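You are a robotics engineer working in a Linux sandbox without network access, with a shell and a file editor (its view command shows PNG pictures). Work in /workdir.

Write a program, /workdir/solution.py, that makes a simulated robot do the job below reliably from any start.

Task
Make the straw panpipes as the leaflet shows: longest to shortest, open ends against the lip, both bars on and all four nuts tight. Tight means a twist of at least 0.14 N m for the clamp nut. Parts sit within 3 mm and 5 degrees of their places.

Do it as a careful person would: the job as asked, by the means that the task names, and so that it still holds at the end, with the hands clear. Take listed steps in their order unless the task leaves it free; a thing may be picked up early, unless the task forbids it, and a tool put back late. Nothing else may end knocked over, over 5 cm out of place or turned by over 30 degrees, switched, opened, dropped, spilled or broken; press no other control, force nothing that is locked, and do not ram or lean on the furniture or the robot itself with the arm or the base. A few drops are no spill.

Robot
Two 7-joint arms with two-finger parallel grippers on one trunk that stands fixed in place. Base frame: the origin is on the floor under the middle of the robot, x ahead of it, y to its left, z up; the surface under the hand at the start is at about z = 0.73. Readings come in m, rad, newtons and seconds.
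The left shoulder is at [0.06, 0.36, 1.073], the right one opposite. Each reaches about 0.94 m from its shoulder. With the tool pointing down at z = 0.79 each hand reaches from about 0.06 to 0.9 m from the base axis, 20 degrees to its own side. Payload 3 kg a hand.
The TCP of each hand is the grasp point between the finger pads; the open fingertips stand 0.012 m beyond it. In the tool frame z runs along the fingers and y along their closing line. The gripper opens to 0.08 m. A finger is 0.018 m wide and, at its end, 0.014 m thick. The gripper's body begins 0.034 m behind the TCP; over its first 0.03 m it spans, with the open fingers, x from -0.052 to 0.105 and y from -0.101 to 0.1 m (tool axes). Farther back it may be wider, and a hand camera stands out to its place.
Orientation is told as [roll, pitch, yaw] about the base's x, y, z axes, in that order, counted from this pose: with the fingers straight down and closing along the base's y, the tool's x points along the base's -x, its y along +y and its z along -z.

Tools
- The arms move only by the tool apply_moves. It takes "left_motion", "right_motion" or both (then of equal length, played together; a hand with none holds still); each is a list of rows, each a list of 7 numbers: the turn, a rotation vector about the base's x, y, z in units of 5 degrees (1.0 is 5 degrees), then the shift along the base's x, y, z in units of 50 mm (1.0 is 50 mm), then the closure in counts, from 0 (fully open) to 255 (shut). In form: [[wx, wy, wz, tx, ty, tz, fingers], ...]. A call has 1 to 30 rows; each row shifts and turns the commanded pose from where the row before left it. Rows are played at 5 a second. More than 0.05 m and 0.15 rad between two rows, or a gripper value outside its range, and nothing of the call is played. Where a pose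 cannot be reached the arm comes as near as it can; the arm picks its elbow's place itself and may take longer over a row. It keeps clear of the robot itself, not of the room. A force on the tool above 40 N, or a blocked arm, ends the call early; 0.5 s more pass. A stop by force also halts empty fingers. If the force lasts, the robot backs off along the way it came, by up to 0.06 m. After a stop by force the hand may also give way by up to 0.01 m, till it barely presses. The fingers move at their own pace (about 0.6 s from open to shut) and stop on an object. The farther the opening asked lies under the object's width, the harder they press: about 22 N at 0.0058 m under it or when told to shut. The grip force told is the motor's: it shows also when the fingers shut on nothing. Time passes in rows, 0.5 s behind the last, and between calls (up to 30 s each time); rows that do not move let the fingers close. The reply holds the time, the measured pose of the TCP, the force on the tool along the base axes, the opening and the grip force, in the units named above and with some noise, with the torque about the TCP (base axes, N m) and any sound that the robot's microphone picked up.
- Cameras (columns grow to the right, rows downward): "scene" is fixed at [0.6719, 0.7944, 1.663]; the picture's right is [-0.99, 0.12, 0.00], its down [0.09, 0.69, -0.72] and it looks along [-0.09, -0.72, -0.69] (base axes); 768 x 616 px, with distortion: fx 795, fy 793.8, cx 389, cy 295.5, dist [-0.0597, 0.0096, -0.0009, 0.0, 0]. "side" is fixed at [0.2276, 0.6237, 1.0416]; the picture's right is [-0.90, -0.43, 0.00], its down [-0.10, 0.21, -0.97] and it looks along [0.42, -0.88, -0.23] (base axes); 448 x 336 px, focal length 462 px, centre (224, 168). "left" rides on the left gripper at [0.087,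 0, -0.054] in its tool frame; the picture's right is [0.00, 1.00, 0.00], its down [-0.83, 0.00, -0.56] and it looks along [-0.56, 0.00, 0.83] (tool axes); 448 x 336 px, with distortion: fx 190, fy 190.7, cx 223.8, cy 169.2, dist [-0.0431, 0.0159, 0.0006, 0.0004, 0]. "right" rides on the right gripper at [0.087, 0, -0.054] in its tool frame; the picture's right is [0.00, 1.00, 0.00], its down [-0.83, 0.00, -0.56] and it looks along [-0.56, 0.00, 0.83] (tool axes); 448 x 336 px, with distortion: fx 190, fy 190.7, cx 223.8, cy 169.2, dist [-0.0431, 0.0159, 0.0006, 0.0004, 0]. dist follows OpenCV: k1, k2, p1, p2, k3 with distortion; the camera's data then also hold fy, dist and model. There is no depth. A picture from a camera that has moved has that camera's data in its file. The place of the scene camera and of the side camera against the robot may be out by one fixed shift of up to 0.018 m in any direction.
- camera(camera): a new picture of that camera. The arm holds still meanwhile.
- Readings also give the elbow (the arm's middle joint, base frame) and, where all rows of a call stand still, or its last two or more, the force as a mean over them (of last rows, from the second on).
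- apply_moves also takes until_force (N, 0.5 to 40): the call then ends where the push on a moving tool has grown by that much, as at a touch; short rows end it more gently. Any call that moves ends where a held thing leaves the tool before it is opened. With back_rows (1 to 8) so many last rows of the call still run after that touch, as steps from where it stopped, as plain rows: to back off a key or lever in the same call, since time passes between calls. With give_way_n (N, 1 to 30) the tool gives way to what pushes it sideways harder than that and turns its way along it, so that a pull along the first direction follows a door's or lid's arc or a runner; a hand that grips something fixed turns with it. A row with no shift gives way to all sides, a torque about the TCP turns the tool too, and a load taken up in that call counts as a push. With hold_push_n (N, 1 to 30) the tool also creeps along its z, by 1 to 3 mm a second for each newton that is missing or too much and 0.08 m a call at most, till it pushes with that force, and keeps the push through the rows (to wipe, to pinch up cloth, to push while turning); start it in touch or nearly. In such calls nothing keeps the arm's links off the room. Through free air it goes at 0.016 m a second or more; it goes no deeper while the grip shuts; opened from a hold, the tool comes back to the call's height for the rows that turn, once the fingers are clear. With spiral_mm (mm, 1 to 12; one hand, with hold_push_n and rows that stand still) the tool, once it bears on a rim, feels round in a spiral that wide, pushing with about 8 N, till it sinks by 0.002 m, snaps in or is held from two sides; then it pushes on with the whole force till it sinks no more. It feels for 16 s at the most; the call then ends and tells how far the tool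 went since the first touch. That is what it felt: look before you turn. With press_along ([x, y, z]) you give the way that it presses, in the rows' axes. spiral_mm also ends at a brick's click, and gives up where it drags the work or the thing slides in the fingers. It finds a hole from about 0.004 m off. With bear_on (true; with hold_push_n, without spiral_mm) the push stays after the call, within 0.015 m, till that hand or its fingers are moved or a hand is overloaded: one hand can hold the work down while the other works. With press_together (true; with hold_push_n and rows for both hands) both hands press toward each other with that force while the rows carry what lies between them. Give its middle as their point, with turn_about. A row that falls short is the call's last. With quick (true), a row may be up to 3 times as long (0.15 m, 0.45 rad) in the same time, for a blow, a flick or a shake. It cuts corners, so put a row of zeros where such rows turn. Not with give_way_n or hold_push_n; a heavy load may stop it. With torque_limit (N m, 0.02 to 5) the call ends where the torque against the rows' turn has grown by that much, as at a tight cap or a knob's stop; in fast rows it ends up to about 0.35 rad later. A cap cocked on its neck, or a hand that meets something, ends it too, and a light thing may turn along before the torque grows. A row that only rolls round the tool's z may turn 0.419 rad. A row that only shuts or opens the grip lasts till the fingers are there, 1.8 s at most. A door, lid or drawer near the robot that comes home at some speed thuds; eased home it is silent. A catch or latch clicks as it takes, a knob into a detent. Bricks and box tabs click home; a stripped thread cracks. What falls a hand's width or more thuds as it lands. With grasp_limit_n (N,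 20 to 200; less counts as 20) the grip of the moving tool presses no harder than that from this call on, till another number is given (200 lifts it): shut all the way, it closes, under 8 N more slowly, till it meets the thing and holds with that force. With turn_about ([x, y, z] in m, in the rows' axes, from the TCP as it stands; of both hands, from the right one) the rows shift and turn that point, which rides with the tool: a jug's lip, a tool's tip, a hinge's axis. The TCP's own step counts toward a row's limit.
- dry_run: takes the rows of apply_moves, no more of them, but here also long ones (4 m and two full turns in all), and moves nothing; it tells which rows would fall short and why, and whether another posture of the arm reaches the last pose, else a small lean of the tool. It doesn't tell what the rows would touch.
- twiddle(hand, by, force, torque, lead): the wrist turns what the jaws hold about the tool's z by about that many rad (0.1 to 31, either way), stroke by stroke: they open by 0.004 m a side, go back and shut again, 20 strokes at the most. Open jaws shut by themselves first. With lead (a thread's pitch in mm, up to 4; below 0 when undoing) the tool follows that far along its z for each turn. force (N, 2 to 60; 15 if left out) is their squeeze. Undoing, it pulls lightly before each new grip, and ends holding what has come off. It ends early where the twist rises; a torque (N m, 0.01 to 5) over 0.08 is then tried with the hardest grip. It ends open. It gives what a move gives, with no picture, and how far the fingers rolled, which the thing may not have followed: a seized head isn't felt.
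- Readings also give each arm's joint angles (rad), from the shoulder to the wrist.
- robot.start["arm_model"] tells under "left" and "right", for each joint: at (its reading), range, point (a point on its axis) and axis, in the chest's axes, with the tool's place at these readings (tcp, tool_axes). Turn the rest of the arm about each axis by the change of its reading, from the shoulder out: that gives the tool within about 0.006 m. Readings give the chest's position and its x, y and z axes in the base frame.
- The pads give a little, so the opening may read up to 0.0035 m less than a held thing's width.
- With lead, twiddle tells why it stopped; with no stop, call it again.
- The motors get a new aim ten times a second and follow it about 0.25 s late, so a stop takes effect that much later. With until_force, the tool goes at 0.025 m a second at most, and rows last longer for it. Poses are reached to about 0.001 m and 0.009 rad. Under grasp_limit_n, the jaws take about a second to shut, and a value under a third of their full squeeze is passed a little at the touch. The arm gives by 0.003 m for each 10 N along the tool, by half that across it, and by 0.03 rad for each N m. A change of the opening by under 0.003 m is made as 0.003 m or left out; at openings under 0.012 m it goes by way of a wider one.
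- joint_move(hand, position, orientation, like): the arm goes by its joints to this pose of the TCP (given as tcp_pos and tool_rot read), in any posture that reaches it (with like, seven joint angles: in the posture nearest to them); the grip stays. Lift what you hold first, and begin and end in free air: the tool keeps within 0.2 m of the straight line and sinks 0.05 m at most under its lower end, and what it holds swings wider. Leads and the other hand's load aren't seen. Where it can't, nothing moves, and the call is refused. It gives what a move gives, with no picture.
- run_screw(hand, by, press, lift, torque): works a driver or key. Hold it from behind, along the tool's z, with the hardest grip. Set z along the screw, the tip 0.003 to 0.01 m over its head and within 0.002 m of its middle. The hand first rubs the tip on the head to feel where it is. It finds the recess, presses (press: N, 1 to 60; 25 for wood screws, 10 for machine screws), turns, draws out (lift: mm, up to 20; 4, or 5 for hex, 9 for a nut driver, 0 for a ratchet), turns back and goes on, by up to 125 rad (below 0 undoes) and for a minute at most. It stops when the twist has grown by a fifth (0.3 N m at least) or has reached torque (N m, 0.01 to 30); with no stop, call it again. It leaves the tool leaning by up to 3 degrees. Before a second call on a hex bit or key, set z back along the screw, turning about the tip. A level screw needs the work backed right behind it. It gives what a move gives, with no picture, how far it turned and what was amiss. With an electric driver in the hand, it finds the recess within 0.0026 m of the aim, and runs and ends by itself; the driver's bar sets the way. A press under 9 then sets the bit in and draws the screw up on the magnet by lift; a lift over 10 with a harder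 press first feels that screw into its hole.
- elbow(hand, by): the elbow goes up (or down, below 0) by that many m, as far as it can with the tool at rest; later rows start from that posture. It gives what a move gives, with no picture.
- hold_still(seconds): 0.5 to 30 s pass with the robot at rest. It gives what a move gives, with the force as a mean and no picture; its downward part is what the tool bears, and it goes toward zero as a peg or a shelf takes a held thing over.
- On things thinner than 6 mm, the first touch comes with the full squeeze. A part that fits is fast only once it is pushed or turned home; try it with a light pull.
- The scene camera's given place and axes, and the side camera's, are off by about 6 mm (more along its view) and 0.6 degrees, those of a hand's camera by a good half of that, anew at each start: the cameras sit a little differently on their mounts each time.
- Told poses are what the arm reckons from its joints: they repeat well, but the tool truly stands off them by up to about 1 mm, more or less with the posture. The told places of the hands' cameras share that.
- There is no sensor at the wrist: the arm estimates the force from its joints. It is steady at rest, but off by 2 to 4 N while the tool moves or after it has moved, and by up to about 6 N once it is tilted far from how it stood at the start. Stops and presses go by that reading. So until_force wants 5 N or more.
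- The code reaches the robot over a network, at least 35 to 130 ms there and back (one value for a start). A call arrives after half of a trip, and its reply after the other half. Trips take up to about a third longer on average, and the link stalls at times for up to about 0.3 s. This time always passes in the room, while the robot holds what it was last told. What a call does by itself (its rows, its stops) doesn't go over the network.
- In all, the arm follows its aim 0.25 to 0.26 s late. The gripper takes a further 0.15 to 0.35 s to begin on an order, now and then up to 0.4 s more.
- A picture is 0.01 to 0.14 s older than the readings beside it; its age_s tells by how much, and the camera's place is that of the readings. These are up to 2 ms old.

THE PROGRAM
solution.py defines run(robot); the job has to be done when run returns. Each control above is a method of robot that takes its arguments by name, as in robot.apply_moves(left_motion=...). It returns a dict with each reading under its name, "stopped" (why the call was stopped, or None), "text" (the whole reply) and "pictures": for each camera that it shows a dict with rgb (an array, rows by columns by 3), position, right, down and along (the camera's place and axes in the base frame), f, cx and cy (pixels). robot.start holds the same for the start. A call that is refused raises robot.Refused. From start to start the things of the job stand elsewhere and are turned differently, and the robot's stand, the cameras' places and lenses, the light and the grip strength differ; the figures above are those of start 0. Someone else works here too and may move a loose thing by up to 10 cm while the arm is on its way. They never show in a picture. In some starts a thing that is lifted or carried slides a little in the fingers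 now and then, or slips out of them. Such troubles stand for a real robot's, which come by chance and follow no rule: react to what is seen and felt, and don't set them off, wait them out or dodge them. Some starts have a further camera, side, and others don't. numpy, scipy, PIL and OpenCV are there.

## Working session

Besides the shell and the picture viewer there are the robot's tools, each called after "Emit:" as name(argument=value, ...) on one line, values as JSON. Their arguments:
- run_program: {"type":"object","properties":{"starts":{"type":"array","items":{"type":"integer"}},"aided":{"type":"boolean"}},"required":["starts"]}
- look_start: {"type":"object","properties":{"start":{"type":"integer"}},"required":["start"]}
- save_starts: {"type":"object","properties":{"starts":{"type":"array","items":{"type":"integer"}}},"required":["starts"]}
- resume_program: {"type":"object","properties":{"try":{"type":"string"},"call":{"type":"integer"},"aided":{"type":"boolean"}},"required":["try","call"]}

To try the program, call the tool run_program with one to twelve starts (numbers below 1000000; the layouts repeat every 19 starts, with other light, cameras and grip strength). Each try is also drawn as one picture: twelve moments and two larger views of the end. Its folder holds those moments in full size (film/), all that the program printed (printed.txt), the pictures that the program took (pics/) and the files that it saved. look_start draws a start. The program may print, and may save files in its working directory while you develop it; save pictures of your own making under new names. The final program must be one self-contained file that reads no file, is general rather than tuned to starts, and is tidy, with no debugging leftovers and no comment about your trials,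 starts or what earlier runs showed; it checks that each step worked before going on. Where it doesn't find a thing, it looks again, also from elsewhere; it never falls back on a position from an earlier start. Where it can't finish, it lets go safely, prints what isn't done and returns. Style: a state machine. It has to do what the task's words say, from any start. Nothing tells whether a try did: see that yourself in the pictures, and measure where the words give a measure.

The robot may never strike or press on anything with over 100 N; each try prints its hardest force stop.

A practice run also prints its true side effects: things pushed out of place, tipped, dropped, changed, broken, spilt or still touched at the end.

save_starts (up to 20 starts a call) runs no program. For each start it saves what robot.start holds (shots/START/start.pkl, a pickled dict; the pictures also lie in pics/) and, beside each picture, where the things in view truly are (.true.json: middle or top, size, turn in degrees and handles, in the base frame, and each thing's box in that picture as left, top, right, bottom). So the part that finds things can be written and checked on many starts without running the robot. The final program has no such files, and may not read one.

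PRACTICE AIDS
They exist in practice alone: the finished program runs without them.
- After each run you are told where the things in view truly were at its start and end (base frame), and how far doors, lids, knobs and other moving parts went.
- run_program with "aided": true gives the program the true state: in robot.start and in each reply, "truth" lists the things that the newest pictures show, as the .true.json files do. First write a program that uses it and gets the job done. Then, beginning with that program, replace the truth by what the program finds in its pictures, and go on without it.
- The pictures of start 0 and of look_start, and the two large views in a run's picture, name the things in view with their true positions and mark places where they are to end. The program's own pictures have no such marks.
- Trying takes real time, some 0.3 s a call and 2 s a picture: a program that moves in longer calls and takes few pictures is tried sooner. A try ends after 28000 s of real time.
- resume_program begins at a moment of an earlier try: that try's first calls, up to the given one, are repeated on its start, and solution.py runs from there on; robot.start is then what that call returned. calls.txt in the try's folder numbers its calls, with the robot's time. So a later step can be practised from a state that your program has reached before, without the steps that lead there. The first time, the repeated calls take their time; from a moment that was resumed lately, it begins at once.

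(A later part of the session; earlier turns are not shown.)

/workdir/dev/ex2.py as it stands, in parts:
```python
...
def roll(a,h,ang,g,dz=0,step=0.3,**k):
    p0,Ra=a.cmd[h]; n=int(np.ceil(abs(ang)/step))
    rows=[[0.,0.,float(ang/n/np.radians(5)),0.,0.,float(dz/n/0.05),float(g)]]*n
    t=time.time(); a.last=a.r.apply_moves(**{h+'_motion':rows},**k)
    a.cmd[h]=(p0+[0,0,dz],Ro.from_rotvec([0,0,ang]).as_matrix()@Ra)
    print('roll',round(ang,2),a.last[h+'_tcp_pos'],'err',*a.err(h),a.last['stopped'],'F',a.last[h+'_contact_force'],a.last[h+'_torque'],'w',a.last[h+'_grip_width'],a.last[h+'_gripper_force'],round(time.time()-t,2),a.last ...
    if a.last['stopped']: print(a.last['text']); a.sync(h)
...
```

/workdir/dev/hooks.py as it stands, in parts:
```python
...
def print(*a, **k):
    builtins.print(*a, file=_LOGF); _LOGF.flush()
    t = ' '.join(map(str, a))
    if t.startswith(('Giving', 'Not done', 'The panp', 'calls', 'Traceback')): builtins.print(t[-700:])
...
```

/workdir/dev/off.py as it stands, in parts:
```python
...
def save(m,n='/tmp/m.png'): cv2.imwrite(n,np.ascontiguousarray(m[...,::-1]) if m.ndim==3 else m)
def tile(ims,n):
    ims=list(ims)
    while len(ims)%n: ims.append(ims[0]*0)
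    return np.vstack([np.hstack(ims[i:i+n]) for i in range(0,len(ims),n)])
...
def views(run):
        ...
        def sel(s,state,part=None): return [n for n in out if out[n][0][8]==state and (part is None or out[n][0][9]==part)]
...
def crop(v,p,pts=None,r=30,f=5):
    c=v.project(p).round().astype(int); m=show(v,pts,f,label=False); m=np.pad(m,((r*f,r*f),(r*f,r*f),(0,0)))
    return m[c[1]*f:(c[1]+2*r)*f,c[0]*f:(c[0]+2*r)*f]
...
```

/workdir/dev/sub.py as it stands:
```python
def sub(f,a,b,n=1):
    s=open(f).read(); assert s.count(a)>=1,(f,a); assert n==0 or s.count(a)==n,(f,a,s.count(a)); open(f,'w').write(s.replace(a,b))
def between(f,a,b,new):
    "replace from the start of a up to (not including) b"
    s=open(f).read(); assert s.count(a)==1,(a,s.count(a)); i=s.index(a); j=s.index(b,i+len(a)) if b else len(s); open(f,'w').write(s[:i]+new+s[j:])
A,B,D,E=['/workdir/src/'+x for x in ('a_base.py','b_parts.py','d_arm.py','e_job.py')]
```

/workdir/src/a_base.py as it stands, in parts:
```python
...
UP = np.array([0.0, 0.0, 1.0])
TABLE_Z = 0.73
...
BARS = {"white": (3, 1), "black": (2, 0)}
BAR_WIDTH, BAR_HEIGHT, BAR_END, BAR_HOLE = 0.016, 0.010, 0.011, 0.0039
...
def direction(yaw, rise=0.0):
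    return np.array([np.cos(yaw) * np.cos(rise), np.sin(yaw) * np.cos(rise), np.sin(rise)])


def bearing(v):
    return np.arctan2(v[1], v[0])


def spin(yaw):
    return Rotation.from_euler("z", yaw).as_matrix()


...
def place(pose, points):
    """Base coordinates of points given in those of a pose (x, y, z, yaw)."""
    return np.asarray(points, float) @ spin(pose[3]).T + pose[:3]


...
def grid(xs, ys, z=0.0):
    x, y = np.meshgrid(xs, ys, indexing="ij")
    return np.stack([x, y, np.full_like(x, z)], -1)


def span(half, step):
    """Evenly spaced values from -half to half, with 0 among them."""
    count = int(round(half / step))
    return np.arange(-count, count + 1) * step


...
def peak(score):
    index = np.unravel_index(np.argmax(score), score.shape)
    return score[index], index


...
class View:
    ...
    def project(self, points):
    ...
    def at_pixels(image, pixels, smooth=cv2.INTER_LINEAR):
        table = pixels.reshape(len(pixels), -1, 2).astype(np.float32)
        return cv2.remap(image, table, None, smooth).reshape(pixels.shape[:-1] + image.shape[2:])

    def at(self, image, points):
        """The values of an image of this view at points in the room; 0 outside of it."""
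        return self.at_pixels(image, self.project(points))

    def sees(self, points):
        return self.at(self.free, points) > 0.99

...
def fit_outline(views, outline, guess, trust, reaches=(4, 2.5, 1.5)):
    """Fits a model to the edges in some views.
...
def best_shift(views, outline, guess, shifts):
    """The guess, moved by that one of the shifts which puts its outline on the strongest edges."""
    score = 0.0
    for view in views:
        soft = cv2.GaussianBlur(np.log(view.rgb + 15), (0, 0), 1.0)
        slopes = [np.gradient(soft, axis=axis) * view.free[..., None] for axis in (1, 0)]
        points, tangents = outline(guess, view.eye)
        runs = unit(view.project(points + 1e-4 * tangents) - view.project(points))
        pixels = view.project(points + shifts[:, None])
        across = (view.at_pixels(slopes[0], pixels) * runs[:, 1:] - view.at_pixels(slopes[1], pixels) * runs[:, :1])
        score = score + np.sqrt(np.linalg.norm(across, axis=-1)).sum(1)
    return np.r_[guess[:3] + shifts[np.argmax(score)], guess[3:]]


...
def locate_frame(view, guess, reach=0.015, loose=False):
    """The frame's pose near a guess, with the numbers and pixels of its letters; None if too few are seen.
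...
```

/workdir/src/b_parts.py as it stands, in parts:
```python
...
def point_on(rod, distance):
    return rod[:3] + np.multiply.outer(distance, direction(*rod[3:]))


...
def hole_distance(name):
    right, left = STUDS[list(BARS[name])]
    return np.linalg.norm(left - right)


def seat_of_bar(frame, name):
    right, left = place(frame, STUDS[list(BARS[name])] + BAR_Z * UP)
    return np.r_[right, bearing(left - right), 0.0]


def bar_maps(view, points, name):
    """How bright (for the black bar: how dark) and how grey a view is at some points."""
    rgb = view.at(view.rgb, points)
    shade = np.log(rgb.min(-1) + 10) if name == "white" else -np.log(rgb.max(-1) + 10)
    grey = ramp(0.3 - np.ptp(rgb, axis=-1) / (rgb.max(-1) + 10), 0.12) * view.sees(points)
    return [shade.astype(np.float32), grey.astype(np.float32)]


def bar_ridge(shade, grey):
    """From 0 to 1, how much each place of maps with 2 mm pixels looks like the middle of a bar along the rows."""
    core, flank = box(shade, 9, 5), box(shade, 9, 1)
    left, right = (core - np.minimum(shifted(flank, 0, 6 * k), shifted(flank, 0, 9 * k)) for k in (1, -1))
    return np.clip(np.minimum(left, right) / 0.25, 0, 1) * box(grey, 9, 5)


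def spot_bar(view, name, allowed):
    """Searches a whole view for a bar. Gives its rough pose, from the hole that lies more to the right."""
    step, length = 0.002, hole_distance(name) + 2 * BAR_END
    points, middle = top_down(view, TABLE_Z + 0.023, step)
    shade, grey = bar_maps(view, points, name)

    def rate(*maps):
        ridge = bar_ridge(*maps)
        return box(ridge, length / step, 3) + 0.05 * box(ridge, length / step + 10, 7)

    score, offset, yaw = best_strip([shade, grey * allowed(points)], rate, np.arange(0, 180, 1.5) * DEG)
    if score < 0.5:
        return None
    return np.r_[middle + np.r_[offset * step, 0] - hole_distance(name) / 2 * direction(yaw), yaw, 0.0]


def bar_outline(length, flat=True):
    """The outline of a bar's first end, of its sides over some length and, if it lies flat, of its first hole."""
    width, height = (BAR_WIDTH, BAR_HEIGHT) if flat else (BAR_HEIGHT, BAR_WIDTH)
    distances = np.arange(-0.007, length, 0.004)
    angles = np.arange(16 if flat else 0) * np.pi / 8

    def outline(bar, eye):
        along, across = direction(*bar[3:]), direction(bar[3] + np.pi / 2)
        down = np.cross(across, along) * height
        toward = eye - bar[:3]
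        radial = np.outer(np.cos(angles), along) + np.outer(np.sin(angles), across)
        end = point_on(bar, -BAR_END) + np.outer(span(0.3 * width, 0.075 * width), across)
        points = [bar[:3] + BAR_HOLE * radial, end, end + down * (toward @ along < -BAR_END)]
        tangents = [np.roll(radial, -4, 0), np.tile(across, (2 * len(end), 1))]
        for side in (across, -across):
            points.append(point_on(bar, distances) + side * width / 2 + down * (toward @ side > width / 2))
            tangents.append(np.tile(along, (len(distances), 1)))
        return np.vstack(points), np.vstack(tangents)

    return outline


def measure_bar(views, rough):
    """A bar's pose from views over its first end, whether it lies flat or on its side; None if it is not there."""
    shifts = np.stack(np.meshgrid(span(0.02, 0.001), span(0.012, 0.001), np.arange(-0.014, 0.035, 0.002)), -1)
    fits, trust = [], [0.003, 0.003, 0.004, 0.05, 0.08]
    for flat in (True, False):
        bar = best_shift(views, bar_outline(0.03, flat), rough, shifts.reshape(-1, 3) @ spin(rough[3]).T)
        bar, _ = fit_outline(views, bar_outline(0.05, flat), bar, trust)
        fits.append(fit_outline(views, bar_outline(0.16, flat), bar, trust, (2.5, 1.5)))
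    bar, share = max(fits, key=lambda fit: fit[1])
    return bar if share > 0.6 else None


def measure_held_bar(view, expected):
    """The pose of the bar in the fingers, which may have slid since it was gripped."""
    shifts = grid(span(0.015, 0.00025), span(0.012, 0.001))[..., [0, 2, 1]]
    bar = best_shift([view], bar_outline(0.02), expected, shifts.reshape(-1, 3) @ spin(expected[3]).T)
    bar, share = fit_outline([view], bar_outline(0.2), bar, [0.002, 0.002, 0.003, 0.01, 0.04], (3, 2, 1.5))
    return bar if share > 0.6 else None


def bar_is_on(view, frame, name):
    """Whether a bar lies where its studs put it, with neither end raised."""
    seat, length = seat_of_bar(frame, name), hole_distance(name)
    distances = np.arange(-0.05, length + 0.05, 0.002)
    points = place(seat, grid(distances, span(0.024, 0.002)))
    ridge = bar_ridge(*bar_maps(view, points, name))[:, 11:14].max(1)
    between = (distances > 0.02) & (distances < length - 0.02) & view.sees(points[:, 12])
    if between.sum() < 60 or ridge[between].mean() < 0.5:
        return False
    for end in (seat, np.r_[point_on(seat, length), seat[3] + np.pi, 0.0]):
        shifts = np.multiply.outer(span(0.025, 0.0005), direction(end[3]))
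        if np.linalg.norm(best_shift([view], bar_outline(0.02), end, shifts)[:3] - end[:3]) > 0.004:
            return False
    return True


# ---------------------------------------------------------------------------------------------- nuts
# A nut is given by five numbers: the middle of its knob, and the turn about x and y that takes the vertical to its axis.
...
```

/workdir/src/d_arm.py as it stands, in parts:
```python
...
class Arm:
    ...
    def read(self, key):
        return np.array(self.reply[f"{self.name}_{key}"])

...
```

View /tmp/m.png

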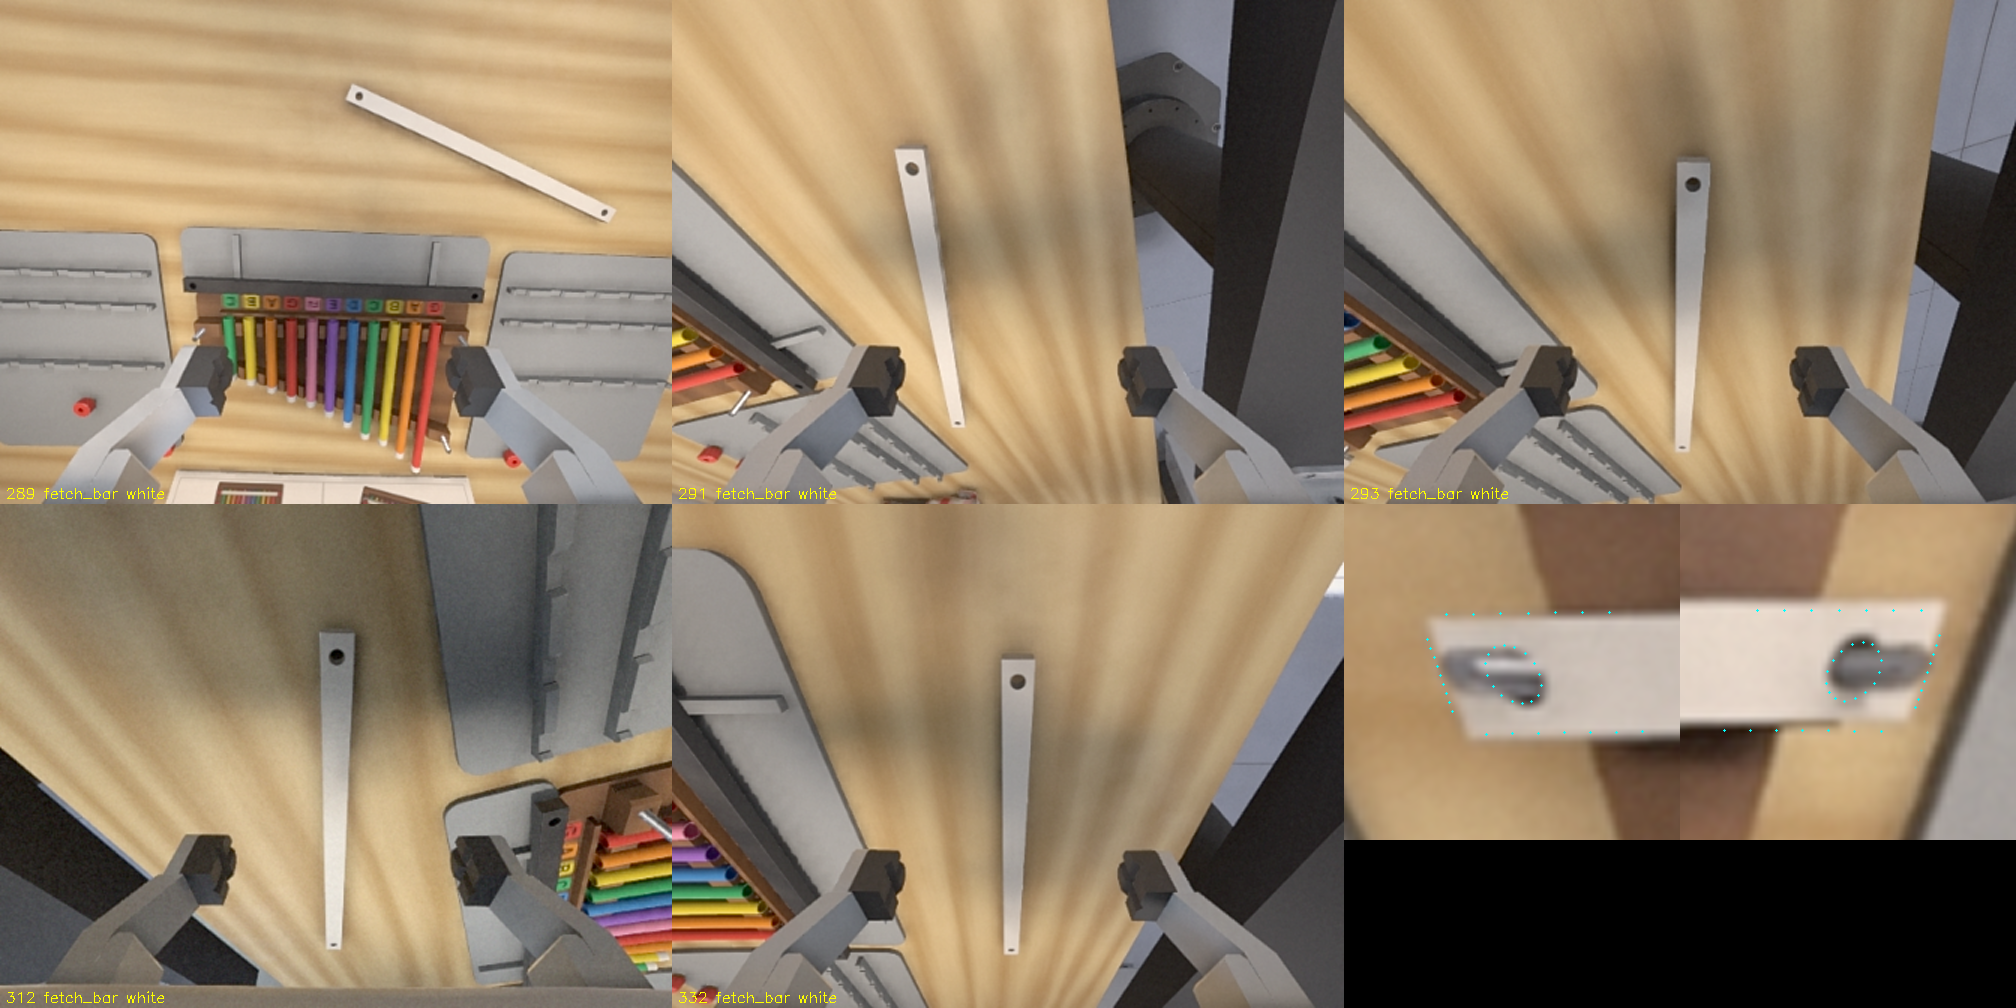

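```bash
cd /workdir; cat > /tmp/e.py <<'E'
exec(open('/workdir/dev/sub.py').read())
between(B,"def measure_bar(views, rough):","def measure_held_bar(",'''def measure_bar(views, rough):
    """A bar's pose from views over its first end, whether it lies flat or on its side; None if it is not there."""
    shifts = grid(span(0.03, 0.001), span(0.02, 0.001)).reshape(-1, 3) @ spin(rough[3]).T
    fits, trust = [], [0.003, 0.003, 0.004, 0.05, 0.08]
    for flat in (True, False):
        heights = np.arange(TABLE_Z + (BAR_HEIGHT if flat else BAR_WIDTH), TABLE_Z + 0.06, 0.002) - rough[2]
        bar = best_shift(views, bar_outline(0.03, flat), rough, np.vstack([shifts + z * UP for z in heights]))
        bar, _ = fit_outline(views, bar_outline(0.05, flat), bar, trust)
        fits.append(fit_outline(views, bar_outline(0.16, flat), bar, trust, (2.5, 1.5)))
    bar, share = max(fits, key=lambda fit: fit[1])
    return bar if share > 0.6 else None


''')
between(B,"def bar_is_on(view, frame, name):","# ---------------------------------------------------------------------------------------------- nuts",'''def bar_is_on(view, frame, name):
    """Whether a bar lies all along where its studs put it."""
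    points = place(seat_of_bar(frame, name), grid(np.arange(0.01, hole_distance(name) - 0.01, 0.002), span(0.024, 0.002)))
    ridge = bar_ridge(*bar_maps(view, points, name))[:, 11:14].max(1)[view.sees(points[:, 12])]
    return len(ridge) > 60 and min(third.mean() for third in np.array_split(ridge, 3)) > 0.4


''')
sub(A,"""        pixels = view.project(points + shifts[:, None])
        across = (view.at_pixels(slopes[0], pixels) * runs[:, 1:] - view.at_pixels(slopes[1], pixels) * runs[:, :1])
        score = score + np.sqrt(np.linalg.norm(across, axis=-1)).sum(1)
""","""        for point, run in zip(points, runs):
            strength = np.sqrt(np.linalg.norm(slopes[0] * run[1] - slopes[1] * run[0], axis=-1)).astype(np.float32)
            score = score + view.at(strength, point + shifts)
""")
sub(A,"""    return np.r_[guess[:3] + shifts[np.argmax(score)], guess[3:]]""","""    return np.r_[guess[:3] + shifts[peak(score)[1]], guess[3:]]""")
sub(B,"""    shifts = grid(span(0.03, 0.001), span(0.02, 0.001)).reshape(-1, 3) @ spin(rough[3]).T""","""    shifts = grid(span(0.03, 0.001), span(0.02, 0.001)) @ spin(rough[3]).T""")
sub(B,"np.vstack([shifts + z * UP for z in heights])","np.array([shifts + z * UP for z in heights])")
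E
python3 /tmp/e.py
cat > /tmp/b.py <<'E'
exec(open('/workdir/dev/off.py').read())
import re
src=open('/workdir/src/b_parts.py').read()
exec(src[src.index('def measure_bar('):src.index('def measure_held_bar')].replace("    bar, share = max","    global LAST; LAST=fits\n    bar, share = max"))
exec(src[src.index('def bar_is_on('):src.index('# ---------------------------------------------------------------------------------------------- nuts')].replace("    return len(ridge) > 60 and min(third.mean() for third in np.array_split(ridge, 3)) > 0.4","    return len(ridge),[round(float(t.mean()),2) for t in np.array_split(ridge, 3)]"))
for run in ['027_start7','027_start18','027_start20','027_start21','027_start22','027_start23','027_start10','027_start12']:
    V=views(run); txt=open(f'runs/{run}/log.txt').read(); last=None; n=0
    for m in re.finditer(r'(\d+) (spot_bar|measure_bar|measure_held_bar|bar_is_on) (.*)',txt):
        k=int(m[1]); o=None if m[3]=='None' else np.array(eval(m[3]))/1000
        if k>445: break
        if m[2]=='spot_bar': rough=o if o is not None else rough; n=0
        elif m[2]=='measure_bar' and run[9:] in ('7','10','20'):
            i=V.keys.index(k); vs=[V[V.keys[i-1]],V[k]]; name=vs[1].part
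            r=rough if n==0 else np.r_[point_on(rough, hole_distance(name)), rough[3] - np.pi, 0.0]; n+=1
            t=time.time(); b=measure_bar(vs,r); t=time.time()-t
            print(run[9:],k,name,'new',None if b is None else (b*1000).round(1),[round(float(f[1]),2) for f in LAST],'%.1f s'%t)
        elif m[2]=='bar_is_on':
            v=V[k]; r=[bar_is_on(v,locate_frame(v,v.frame)[0],nm) for nm in BARS]
            if last!=k: print('      on',k,m[3],r)
            last=k
E
python3 /tmp/b.py
```

```text
      on 264 False [(138, [0.0, 0.01, 0.0]), (146, [0.01, 0.03, 0.0])]
7 270 white new [ 525.2 -466.8  752.2 1570.7    5.7] [0.99, 0.67] 1.3 s
      on 287 False [(138, [0.0, 0.01, 0.0]), (146, [0.01, 0.02, 0.0])]
7 293 white new [ 371.8 -294.1  751.  1222.1   -0.5] [0.58, 0.7] 1.5 s
7 312 white new [  466.5   -33.5   751.  -1917.8     5.4] [0.66, 0.69] 1.5 s
      on 326 False [(138, [0.0, 0.01, 0.0]), (146, [0.01, 0.02, 0.0])]
7 332 white new [ 390.9 -440.1  739.3 1569.2   -2.1] [0.84, 0.68] 1.5 s
      on 346 True [(138, [0.98, 1.0, 0.98]), (146, [0.01, 0.01, 0.0])]
7 352 black new [ 568.6 -475.   752.5 1566.8   -7. ] [0.94, 0.58] 1.5 s
      on 404 False [(138, [0.98, 1.0, 0.98]), (146, [0.01, 0.01, 0.0])]
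7 410 black new [ 393.1 -440.3  739.1 1578.5   -0.1] [0.93, 0.43] 1.5 s
      on 418 False [(138, [0.98, 1.0, 0.98]), (146, [0.01, 0.01, 0.0])]
7 424 black new [ 389.5 -453.   745.2 1606.1   -3.5] [0.53, 0.99] 1.5 s
7 429 black new [  378.6  -140.4   744.7 -1531.7     2.6] [0.57, 1.0] 1.6 s
7 438 black new [ 389.1 -453.3  746.4 1606.9   -1.2] [0.4, 0.99] 1.5 s
7 443 black new [  378.6  -140.5   744.9 -1534.3     9.9] [0.63, 0.99] 1.5 s
      on 300 False [(138, [0.0, 0.0, 0.0]), (146, [0.01, 0.01, 0.0])]
      on 324 True [(138, [0.98, 1.0, 0.98]), (146, [0.01, 0.01, 0.0])]
      on 348 True [(138, [0.98, 1.0, 0.98]), (146, [0.95, 0.98, 0.98])]
      on 262 False [(138, [0.0, 0.02, 0.0]), (146, [0.01, 0.04, 0.0])]
20 268 white new [ 524.4 -365.1  752.2 1572.5    1.9] [0.97, 0.67] 1.4 s
      on 286 True [(138, [0.98, 1.0, 0.98]), (146, [0.01, 0.03, 0.0])]
20 292 black new None [0.51, 0.43] 1.6 s
      on 310 True [(138, [0.98, 1.0, 0.98]), (146, [0.96, 0.95, 0.96])]
      on 271 False [(138, [0.0, 0.01, 0.0]), (146, [0.01, 0.03, 0.0])]
      on 295 True [(138, [0.98, 1.0, 0.98]), (146, [0.01, 0.03, 0.0])]
      on 319 True [(138, [0.98, 1.0, 0.98]), (146, [0.97, 0.98, 0.98])]
      on 263 False [(138, [0.0, 0.02, 0.0]), (146, [0.01, 0.05, 0.0])]
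      on 285 True [(138, [0.98, 1.0, 0.98]), (146, [0.01, 0.03, 0.0])]
      on 309 True [(138, [0.98, 1.0, 0.98]), (146, [0.95, 0.96, 0.96])]
      on 262 False [(138, [0.0, 0.01, 0.0]), (146, [0.01, 0.02, 0.0])]
      on 286 True [(138, [0.98, 1.0, 0.98]), (146, [0.01, 0.02, 0.0])]
      on 323 True [(138, [0.98, 1.0, 0.98]), (146, [0.96, 0.95, 0.96])]
      on 284 False [(138, [0.0, 0.02, 0.0]), (146, [0.01, 0.02, 0.0])]
10 290 white new [ 573.7 -371.4  751.3 1575.     7.2] [0.86, 0.71] 1.4 s
      on 304 True [(138, [0.98, 1.0, 0.98]), (146, [0.01, 0.02, 0.0])]
10 310 black new None [0.56, 0.57] 1.7 s
      on 325 True [(138, [0.98, 1.0, 0.98]), (146, [0.96, 0.98, 0.98])]
      on 286 False [(138, [0.0, 0.01, 0.0]), (146, [0.02, 0.03, 0.0])]
      on 310 True [(138, [0.98, 1.0, 0.98]), (146, [0.01, 0.03, 0.0])]
      on 349 True [(138, [0.98, 1.0, 0.98]), (146, [0.96, 0.99, 0.98])]
```

```bash
cd /workdir; cat > /tmp/b.py <<'E'
exec(open('/workdir/dev/off.py').read())
src=open('/workdir/src/b_parts.py').read()
exec(src[src.index('def measure_bar('):src.index('def measure_held_bar')].replace("    bar, share = max","    global LAST; LAST=fits\n    bar, share = max"))
V=views('027_start7'); ims=[]
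r=np.array([373.3, -309.5, 753.0, 1230.5, 0.0])/1000
for ks,r in (((291,293),r),((310,312),np.r_[point_on(r, hole_distance('white')), r[3] - np.pi, 0.0])):
    vs=[V[k] for k in ks]; measure_bar(vs,r); b=LAST[0][0]; print(r,LAST)
    for v in vs: ims.append(crop(v,point_on(b,0.03),bar_outline(0.16)(b,v.eye)[0],r=70,f=3))
save(tile(ims,4))
E
python3 /tmp/b.py
```

```text
[ 0.3733 -0.3095  0.753   1.2305  0.    ] [(array([ 0.3703, -0.303 ,  0.7385,  1.2144,  0.1131]), np.float64(0.5805084745762712)), (array([ 0.3718, -0.2941,  0.751 ,  1.2221, -0.0005]), np.float64(0.7009803921568627))]
[ 0.4718 -0.0312  0.753  -1.9111  0.    ] [(array([ 0.4719, -0.0253,  0.7376, -1.9157,  0.133 ]), np.float64(0.6610169491525424)), (array([ 0.4665, -0.0335,  0.751 , -1.9178,  0.0054]), np.float64(0.6862745098039216))]
```

View /tmp/m.png

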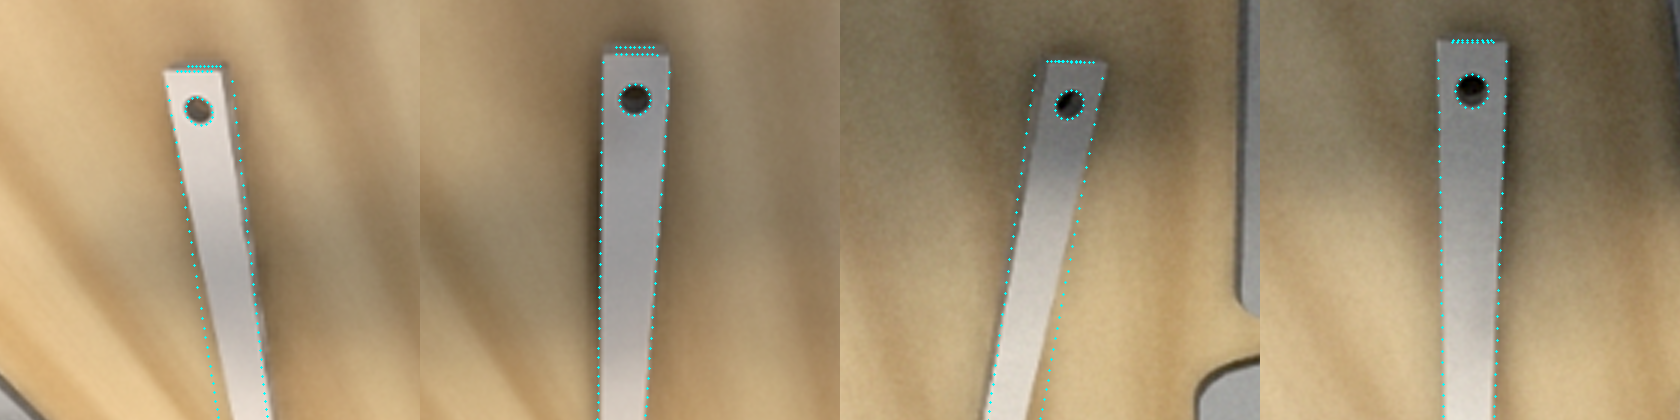

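```bash
cd /workdir; cat > /tmp/e.py <<'E'
exec(open('/workdir/dev/sub.py').read())
between(B,"def bar_outline(length, flat=True):","def measure_held_bar(",'''def bar_outline(length, flat=True):
    """The edges of a bar's first end, of its sides over some length and, if it lies flat, of its first hole."""
    width, height = (BAR_WIDTH, BAR_HEIGHT) if flat else (BAR_HEIGHT, BAR_WIDTH)
    distances = np.arange(-0.007, length, 0.006)
    angles = np.arange(16 if flat else 0) * np.pi / 8

    def outline(bar, eye):
        along, across = direction(*bar[3:]), direction(bar[3] + np.pi / 2)
        radial = np.outer(np.cos(angles), along) + np.outer(np.sin(angles), across)
        points, tangents = [bar[:3] + BAR_HOLE * radial], [np.roll(radial, -4, 0)]
        edges = [(point_on(bar, -BAR_END) + np.outer(span(0.3 * width, 0.1 * width), across), across, -along)]
        edges += [(point_on(bar, distances) + side * width / 2, along, side) for side in (across, -across)]
        for edge, tangent, outward in edges:
            face_is_seen = (eye - edge[0]) @ outward > 0
            points += [edge, edge + face_is_seen * height * np.cross(across, along)]
            tangents.append(np.tile(tangent, (2 * len(edge), 1)))
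        return np.vstack(points), np.vstack(tangents)

    return outline


def measure_bar(views, rough):
    """A bar's pose from views over its first end, whether it lies flat or on its side; None if it is not there."""
    shifts = grid(span(0.02, 0.001), span(0.013, 0.001)) @ spin(rough[3]).T
    fits = []
    for flat in (True, False):
        heights = np.arange(TABLE_Z + (BAR_HEIGHT if flat else BAR_WIDTH), TABLE_Z + 0.06, 0.001) - rough[2]
        bar = best_shift(views, bar_outline(0.03, flat), rough, np.array([shifts + z * UP for z in heights]))
        for length in (0.05, 0.1, 0.16):
            bar, share = fit_outline(views, bar_outline(length, flat), bar, [0.003, 0.003, 0.004, 0.05, 0.06], (2.5, 1.5))
        fits.append((bar, share))
    bar, share = max(fits, key=lambda fit: fit[1])
    return bar if share > 0.6 else None


''')
E
python3 /tmp/e.py
cat > /tmp/b.py <<'E'
exec(open('/workdir/dev/off.py').read())
import re
src=open('/workdir/src/b_parts.py').read()
exec(src[src.index('def measure_bar('):src.index('def measure_held_bar')].replace("    bar, share = max","    global LAST; LAST=fits\n    bar, share = max"))
for run in ['027_start7','027_start18','027_start20','027_start21','027_start22','027_start23','027_start10','027_start12']:
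    V=views(run); txt=open(f'runs/{run}/log.txt').read(); last=None; n=0; H=[]
    for m in re.finditer(r'(\d+) (spot_bar|measure_bar|measure_held_bar) (.*)',txt):
        k=int(m[1]); o=None if m[3]=='None' else np.array(eval(m[3]))/1000
        if k>435: break
        if m[2]=='spot_bar': rough=o if o is not None else rough; n=0
        elif m[2]=='measure_bar':
            i=V.keys.index(k); vs=[V[V.keys[i-1]],V[k]]; name=vs[1].part
            r=rough if n==0 else np.r_[point_on(rough, hole_distance(name)), rough[3] - np.pi, 0.0]; n+=1
            b=measure_bar(vs,r)
            print(run[9:],k,name,None if b is None else (b*1000).round(1),[round(float(f[1]),2) for f in LAST])
        elif o is not None:
            v=V[k]; e=np.r_[v.tcp+v.tool@[0.068,0,0.004],bearing(-v.tool[:,0]),-np.arcsin(v.tool[2,0])]
            b=measure_held_bar(v,e); H.append(None if b is None else tuple(((b[:3]-v.tcp)@v.tool*1000).round(1)[[0,2]].tolist())+(round(1000*(b[4]-e[4])),))
    print('    held',H)
E
python3 /tmp/b.py
```

```text
7 270 white [ 525.2 -466.7  752.1 1570.7    5.8] [0.99, 0.6]
7 293 white [ 370.2 -303.4  739.  1222.7    1.4] [0.9, 0.61]
7 312 white [  471.9   -25.1   737.9 -1917.4     5.2] [0.92, 0.6]
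7 332 white [ 390.9 -440.1  739.2 1569.    -1. ] [0.91, 0.6]
7 352 black [ 568.6 -475.   752.5 1567.    -9. ] [0.85, 0.39]
7 410 black [ 393.1 -440.3  739.  1578.7   -1.5] [0.85, 0.51]
7 424 black [ 389.5 -453.   745.1 1606.1   -3.8] [0.5, 0.97]
7 429 black [  378.6  -140.4   744.7 -1531.5     0.8] [0.61, 1.0]
    held [(71.2, 3.2, -3), (71.2, 3.0, -2), (67.7, 3.9, -6), (67.8, 3.2, -7), (67.7, 3.1, -17), (67.6, 2.9, -16), (67.7, 2.5, -22), (67.6, 2.7, -19), (67.7, 2.4, -22), (68.0, 7.3, 56), (68.2, 5.1, 31), (67.5, 11.8, 130)]
18 306 white [ 573.6 -264.7  752.  1562.8    5.3] [1.0, 0.58]
18 330 black [ 617.4 -273.1  752.7 1559.6   -5.8] [0.86, 0.39]
    held [(68.8, 3.0, -9), (69.8, 3.2, -10), (68.4, 4.5, 8), (68.4, 4.6, 12)]
20 268 white [ 524.4 -365.1  752.2 1572.4    0.7] [0.99, 0.62]
20 292 black [ 568.  -373.6  753.1 1570.6   -9.1] [0.88, 0.44]
    held [(68.2, 3.4, -7), (68.1, 3.0, -7), (68.3, 5.6, -1), None]
21 277 white [ 523.1 -367.8  752.6 1574.8    4.5] [0.98, 0.58]
21 301 black [ 567.4 -375.5  752.  1573.2   -3.4] [0.87, 0.39]
    held [(68.4, 3.4, -9), (68.3, 3.4, -9), (68.7, 4.3, 2), (68.8, 3.7, -2)]
22 269 white [ 525.7 -370.9  752.5 1583.6    4.5] [1.0, 0.62]
22 291 black [ 570.1 -378.6  752.  1580.7   -6.1] [0.86, 0.41]
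    held [(68.0, 4.0, -13), (68.0, 4.0, -9), (68.3, 3.1, 4), (66.5, 2.3, -6)]
23 268 white [ 525.6 -372.9  753.  1597.     2.6] [1.0, 0.62]
23 292 black [ 569.9 -380.3  752.8 1596.9    2.4] [0.89, 0.44]
    held [(68.7, 3.7, -9), (68.7, 3.8, -5), (68.0, 3.8, -6), (67.9, 3.4, -15), (68.1, 2.9, -17), (68.1, 7.1, 41), (68.1, 6.3, 31), (68.1, 7.1, 42)]
10 290 white [ 573.7 -371.4  751.3 1575.2    6. ] [0.91, 0.62]
10 310 black [ 617.  -379.5  752.6 1571.6  -11.4] [0.77, 0.42]
    held [(68.2, 2.3, -7), (68.3, 2.1, 5), (68.2, 4.5, 1), (68.3, 4.7, 16)]
12 292 white [ 523.8 -318.6  752.9 1575.     7.1] [0.95, 0.6]
12 316 black [ 567.7 -326.4  752.8 1572.4   -4.5] [0.86, 0.41]
    held [(68.5, 3.5, -10), (68.6, 3.1, -5), (68.4, 4.6, -4), (68.6, 8.5, 61), (68.6, 8.4, 54), (68.5, 13.0, 120), (68.3, 12.4, 113), (68.4, 13.2, 126)]
```

```bash
cd /workdir; cat > /tmp/b.py <<'E'
exec(open('/workdir/dev/off.py').read())
import re
src=open('/workdir/src/b_parts.py').read()
exec(src[src.index('def measure_held_bar('):src.index('def bar_is_on')].replace("return bar if share > 0.6 else None","return bar,share"))
ims=[]
for run in ['027_start7','027_start18','027_start20','027_start21','027_start22','027_start23','027_start10','027_start12']:
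    V=views(run); H=[]
    for k in V.sel('lay_bar'):
        if k==279: continue
        v=V[k]; e=np.r_[v.tcp+v.tool@[0.068,0,0.004],bearing(-v.tool[:,0]),-np.arcsin(v.tool[2,0])]
        b,s=measure_held_bar(v,e); H.append((round(float(((b[:3]-v.tcp)@v.tool*1000)[0]),1),round(float(s),2)))
        if s<0.66 and len(ims)<6 : ims.append(crop(v,point_on(b,0.01),bar_outline(0.2)(b,v.eye)[0],r=75,f=3))
    print(run,H)
save(tile(ims,3))
E
python3 /tmp/b.py
```

```text
027_start7 [(68.2, 0.94), (67.9, 1.05), (71.2, 0.94), (71.2, 0.95), (67.7, 0.89), (67.8, 0.67), (67.7, 0.78), (67.6, 0.79), (67.7, 0.79), (67.6, 0.8), (67.7, 0.79), (68.0, 0.76), (68.2, 0.9), (67.5, 0.78)]
027_start18 [(68.8, 0.87), (69.8, 0.82), (68.4, 0.93), (68.4, 0.76)]
027_start20 [(68.2, 0.93), (68.1, 0.81), (68.3, 0.85), (67.7, 0.54)]
027_start21 [(68.4, 1.0), (68.3, 0.92), (68.7, 0.91), (68.8, 0.81)]
027_start22 [(68.0, 0.86), (68.0, 0.88), (68.3, 0.84), (66.5, 0.77)]
027_start23 [(68.7, 0.98), (68.7, 0.92), (68.0, 0.94), (67.9, 0.88), (68.1, 0.86), (68.1, 0.88), (68.1, 0.89), (68.1, 0.85)]
027_start10 [(68.2, 0.77), (68.3, 0.9), (68.2, 0.89), (68.3, 0.76)]
027_start12 [(68.5, 0.87), (68.6, 0.9), (68.4, 0.98), (68.6, 0.81), (68.6, 0.85), (68.5, 0.74), (68.3, 0.9), (68.4, 0.86)]
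```

View /tmp/m.png

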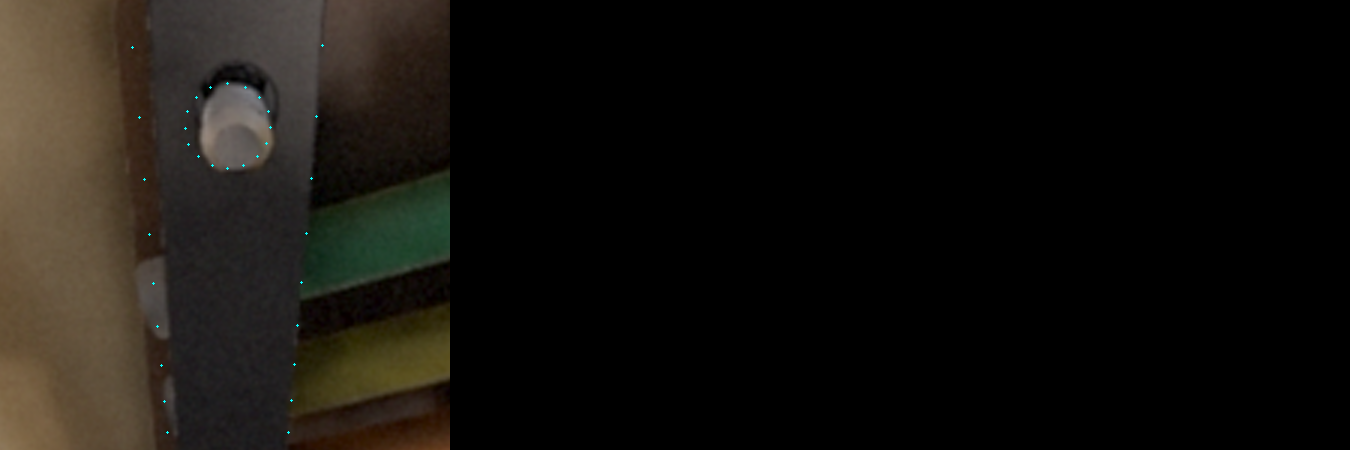

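```bash
cd /workdir; cat > /tmp/e.py <<'E'
exec(open('/workdir/dev/sub.py').read())
between(B,"def measure_held_bar(view, expected):","def bar_is_on(",'''def measure_held_bar(view, expected):
    """The pose of the bar in the fingers, which may have slid since it was gripped."""
    shifts = grid(span(0.015, 0.00025), span(0.012, 0.001))[..., [0, 2, 1]] @ spin(expected[3]).T
    fits = [fit_outline([view], bar_outline(0.2), guess, [0.002, 0.002, 0.003, 0.01, 0.04], (3, 2, 1.5))
            for guess in (expected, best_shift([view], bar_outline(0.05), expected, shifts))]
    bar, share = max(fits, key=lambda fit: fit[1])
    return bar if share > 0.55 else None


''')
E
python3 /tmp/e.py; sed -i 's/if share > 0.6 else/if share > 0.55 else/' /tmp/b.py; python3 /tmp/b.py; grep -c "" src/e_job.py; for s in 18 20 21 23; do python3 - <<E
import re
L=open('/workdir/runs/027_start$s/log.txt').read()
S=[(int(m[1]),int(m[2]),m[3]) for m in re.finditer(r'\[(\d+) t=(\d+)\] (\w+)',L)]
from collections import defaultdict
c=defaultdict(lambda:[0,0])
for a,b in zip(S,S[1:]): c[a[2]][0]+=b[0]-a[0]; c[a[2]][1]+=b[1]-a[1]
print(dict(c)); print([b[0]-a[0] for a,b in zip(S,S[1:]) if a[2]=='lay_straw'])
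E
done; grep -A6 "held thing left" runs/027_start20/log.txt | cut -c1-150 | head -12
```

```text
027_start7 [(68.2, 0.94), (67.9, 0.89), (71.2, 0.94), (71.2, 0.95), (67.7, 0.89), (67.8, 0.69), (67.7, 0.78), (67.7, 0.79), (67.7, 0.79), (67.6, 0.8), (67.7, 0.79), (67.1, 0.77), (68.2, 0.9), (67.7, 0.79)]
027_start18 [(68.8, 0.87), (68.8, 0.86), (68.4, 0.93), (68.4, 0.78)]
027_start20 [(68.2, 0.95), (68.1, 0.86), (68.3, 0.81), (68.3, 0.7)]
027_start21 [(68.4, 1.0), (68.3, 0.92), (68.7, 0.91), (68.8, 0.81)]
027_start22 [(68.0, 0.86), (68.0, 0.88), (68.3, 0.88), (68.3, 0.8)]
027_start23 [(68.7, 0.98), (68.7, 0.94), (68.0, 0.94), (67.9, 0.88), (68.0, 0.86), (68.1, 0.88), (68.1, 0.9), (68.1, 0.8)]
027_start10 [(68.2, 0.77), (68.3, 0.9), (68.2, 0.89), (68.3, 0.76)]
027_start12 [(68.5, 0.87), (68.6, 0.9), (68.4, 0.98), (68.6, 0.81), (67.8, 0.89), (68.5, 0.74), (68.3, 0.9), (68.4, 0.78)]
719
{'find_frame': [19, 25], 'inspect': [63, 83], 'draw_frame_in': [4, 9], 'fetch_straw': [146, 226], 'lay_straw': [55, 81], 'seat_straw': [33, 57], 'set_straw_aside': [3, 8], 'fetch_bar': [22, 30], 'lay_bar': [20, 21], 'fetch_nut': [68, 103], 'start_nut': [28, 40], 'run_nut_down': [236, 444], 'tighten_nut': [360, 198], 'set_nut_aside': [3, 8], 'square_frame': [5, 11]}
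[5, 5, 5, 5, 5, 5, 5, 5, 5, 5, 5]
{'find_frame': [19, 26], 'inspect': [65, 75], 'draw_frame_in': [4, 9], 'fetch_straw': [113, 192], 'lay_straw': [55, 90], 'seat_straw': [33, 61], 'fetch_bar': [22, 34], 'lay_bar': [20, 22], 'fetch_nut': [66, 110], 'start_nut': [28, 45], 'run_nut_down': [205, 370], 'tighten_nut': [367, 259], 'recover': [2, 2], 'square_frame': [5, 13]}
[5, 5, 5, 5, 5, 5, 5, 5, 5, 5, 5]
{'find_frame': [19, 25], 'inspect': [60, 65], 'draw_frame_in': [4, 9], 'fetch_straw': [116, 197], 'lay_straw': [55, 87], 'seat_straw': [36, 63], 'fetch_bar': [22, 33], 'lay_bar': [20, 21], 'fetch_nut': [71, 106], 'start_nut': [32, 50], 'run_nut_down': [172, 323], 'tighten_nut': [356, 214]}
[5, 5, 5, 5, 5, 5, 5, 5, 5, 5, 5]
{'find_frame': [19, 26], 'inspect': [60, 67], 'draw_frame_in': [4, 9], 'fetch_straw': [113, 193], 'lay_straw': [55, 87], 'seat_straw': [33, 60], 'fetch_bar': [22, 35], 'lay_bar': [33, 36], 'fetch_nut': [75, 123], 'start_nut': [32, 49], 'run_nut_down': [172, 321], 'tighten_nut': [369, 234], 'square_frame': [5, 11]}
[5, 5, 5, 5, 5, 5, 5, 5, 5, 5, 5]
   STOP 757 stopped in row 1 (right hand): the held thing left the tool; the commanded pose is now the measured one
tighten_nut: the right hand was stopped: stopped in row 1 (right hand): the held thing left the tool; the commanded pose is now the measured one
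[757 t=1030] recover 2 right 
[759 t=1032] inspect 2 right 
[761 t=1034] run_nut_down 2 right 
     769 nut on stud, off [-0.3, -0.1, -6.9] [-13.1, 14.7] turned 35.5
     774 nut on stud, off [-0.2, 0.1, -6.7] [-8.5, 19.1] turned 35.5
[775 t=1049] tighten_nut 2 right Traceback (most recent call last):
  File "/tmp/b.py", line 14, in <module>
    save(tile(ims,3))
         ~~~~^^^^^^^
  File "<string>", line 14, in tile
    return _nx.concatenate(arrs, 0, dtype=dtype, casting=casting)
           ~~~~~~~~~~~~~~~^^^^^^^^^^^^^^^^^^^^^^^^^^^^^^^^^^^^^^^
ValueError: need at least one array to concatenate
```

```bash
cd /workdir; grep -h "nut on stud" runs/027_*/log.txt | python3 -c "
import sys,re,numpy as np
R=[(eval(re.findall(r'\[[^\]]*\]',l)[0]),eval(re.findall(r'\[[^\]]*\]',l)[1]),float(l.split()[-1])) for l in sys.stdin]
for t in (0,35.5):
    print(t,sorted(r[0][2] for r in R if abs(r[2]-t)<1))
print('xy',np.abs([r[0][:2] for r in R]).max(0),'tilt',np.sort(np.linalg.norm([r[1] for r in R],axis=1))[-6:])
"; grep -h measure_held_nut runs/027_*/log.txt | awk '{$1="";$2=""; printf "%s;",$0}'
```

```text
0 [-1.3, -0.9, -0.8, -0.7, -0.7, -0.7, -0.7, -0.6, -0.6, -0.6, -0.6, -0.6, -0.5, -0.5, -0.4, -0.4, -0.4, -0.4, -0.4, -0.1, -0.1, -0.0]
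35.5 [-6.9, -6.9, -6.7, -6.7, -6.7, -6.6, -6.6, -6.4, -6.4, -6.4, -6.3, -6.3, -6.3, -6.3, -6.3, -6.2, -6.2, -6.2, -6.2, -6.1, -6.1, -6.0, -5.7, -5.6, -5.5, -5.2]
xy [2.2 1.6] tilt [23.70232056 23.88325773 25.49509757 26.80018657 31.21169653 33.92992779]
  [-1.0, -0.0, -0.2];  [-1.2, -0.0, -0.2];  [-0.6, -0.0, -0.1];  [-0.5, -0.0, -0.1];  [1.2, 0.0, 0.2];  [0.0, 0.0, -0.0];  [-0.4, 0.0, -0.1];  [-1.2, 0.0, -0.2];  [0.1, -0.0, 0.0];  [-0.4, 0.0, -0.1];  [-0.3, -0.0, -0.1];  [-1.5, -0.0, -0.3];  [-0.1, 0.0, -0.0];  [-0.3, 0.0, -0.1];  [-0.3, -0.0, -0.1];  [0.1, -0.0, 0.0];  [-0.2, -0.0, -0.0];  [0.2, 0.0, 0.0];  [-0.6, -0.0, -0.1];  [0.1, -0.0, 0.0];  [-0.3, -0.0, -0.1];  [-0.0, -0.0, -0.0];
```

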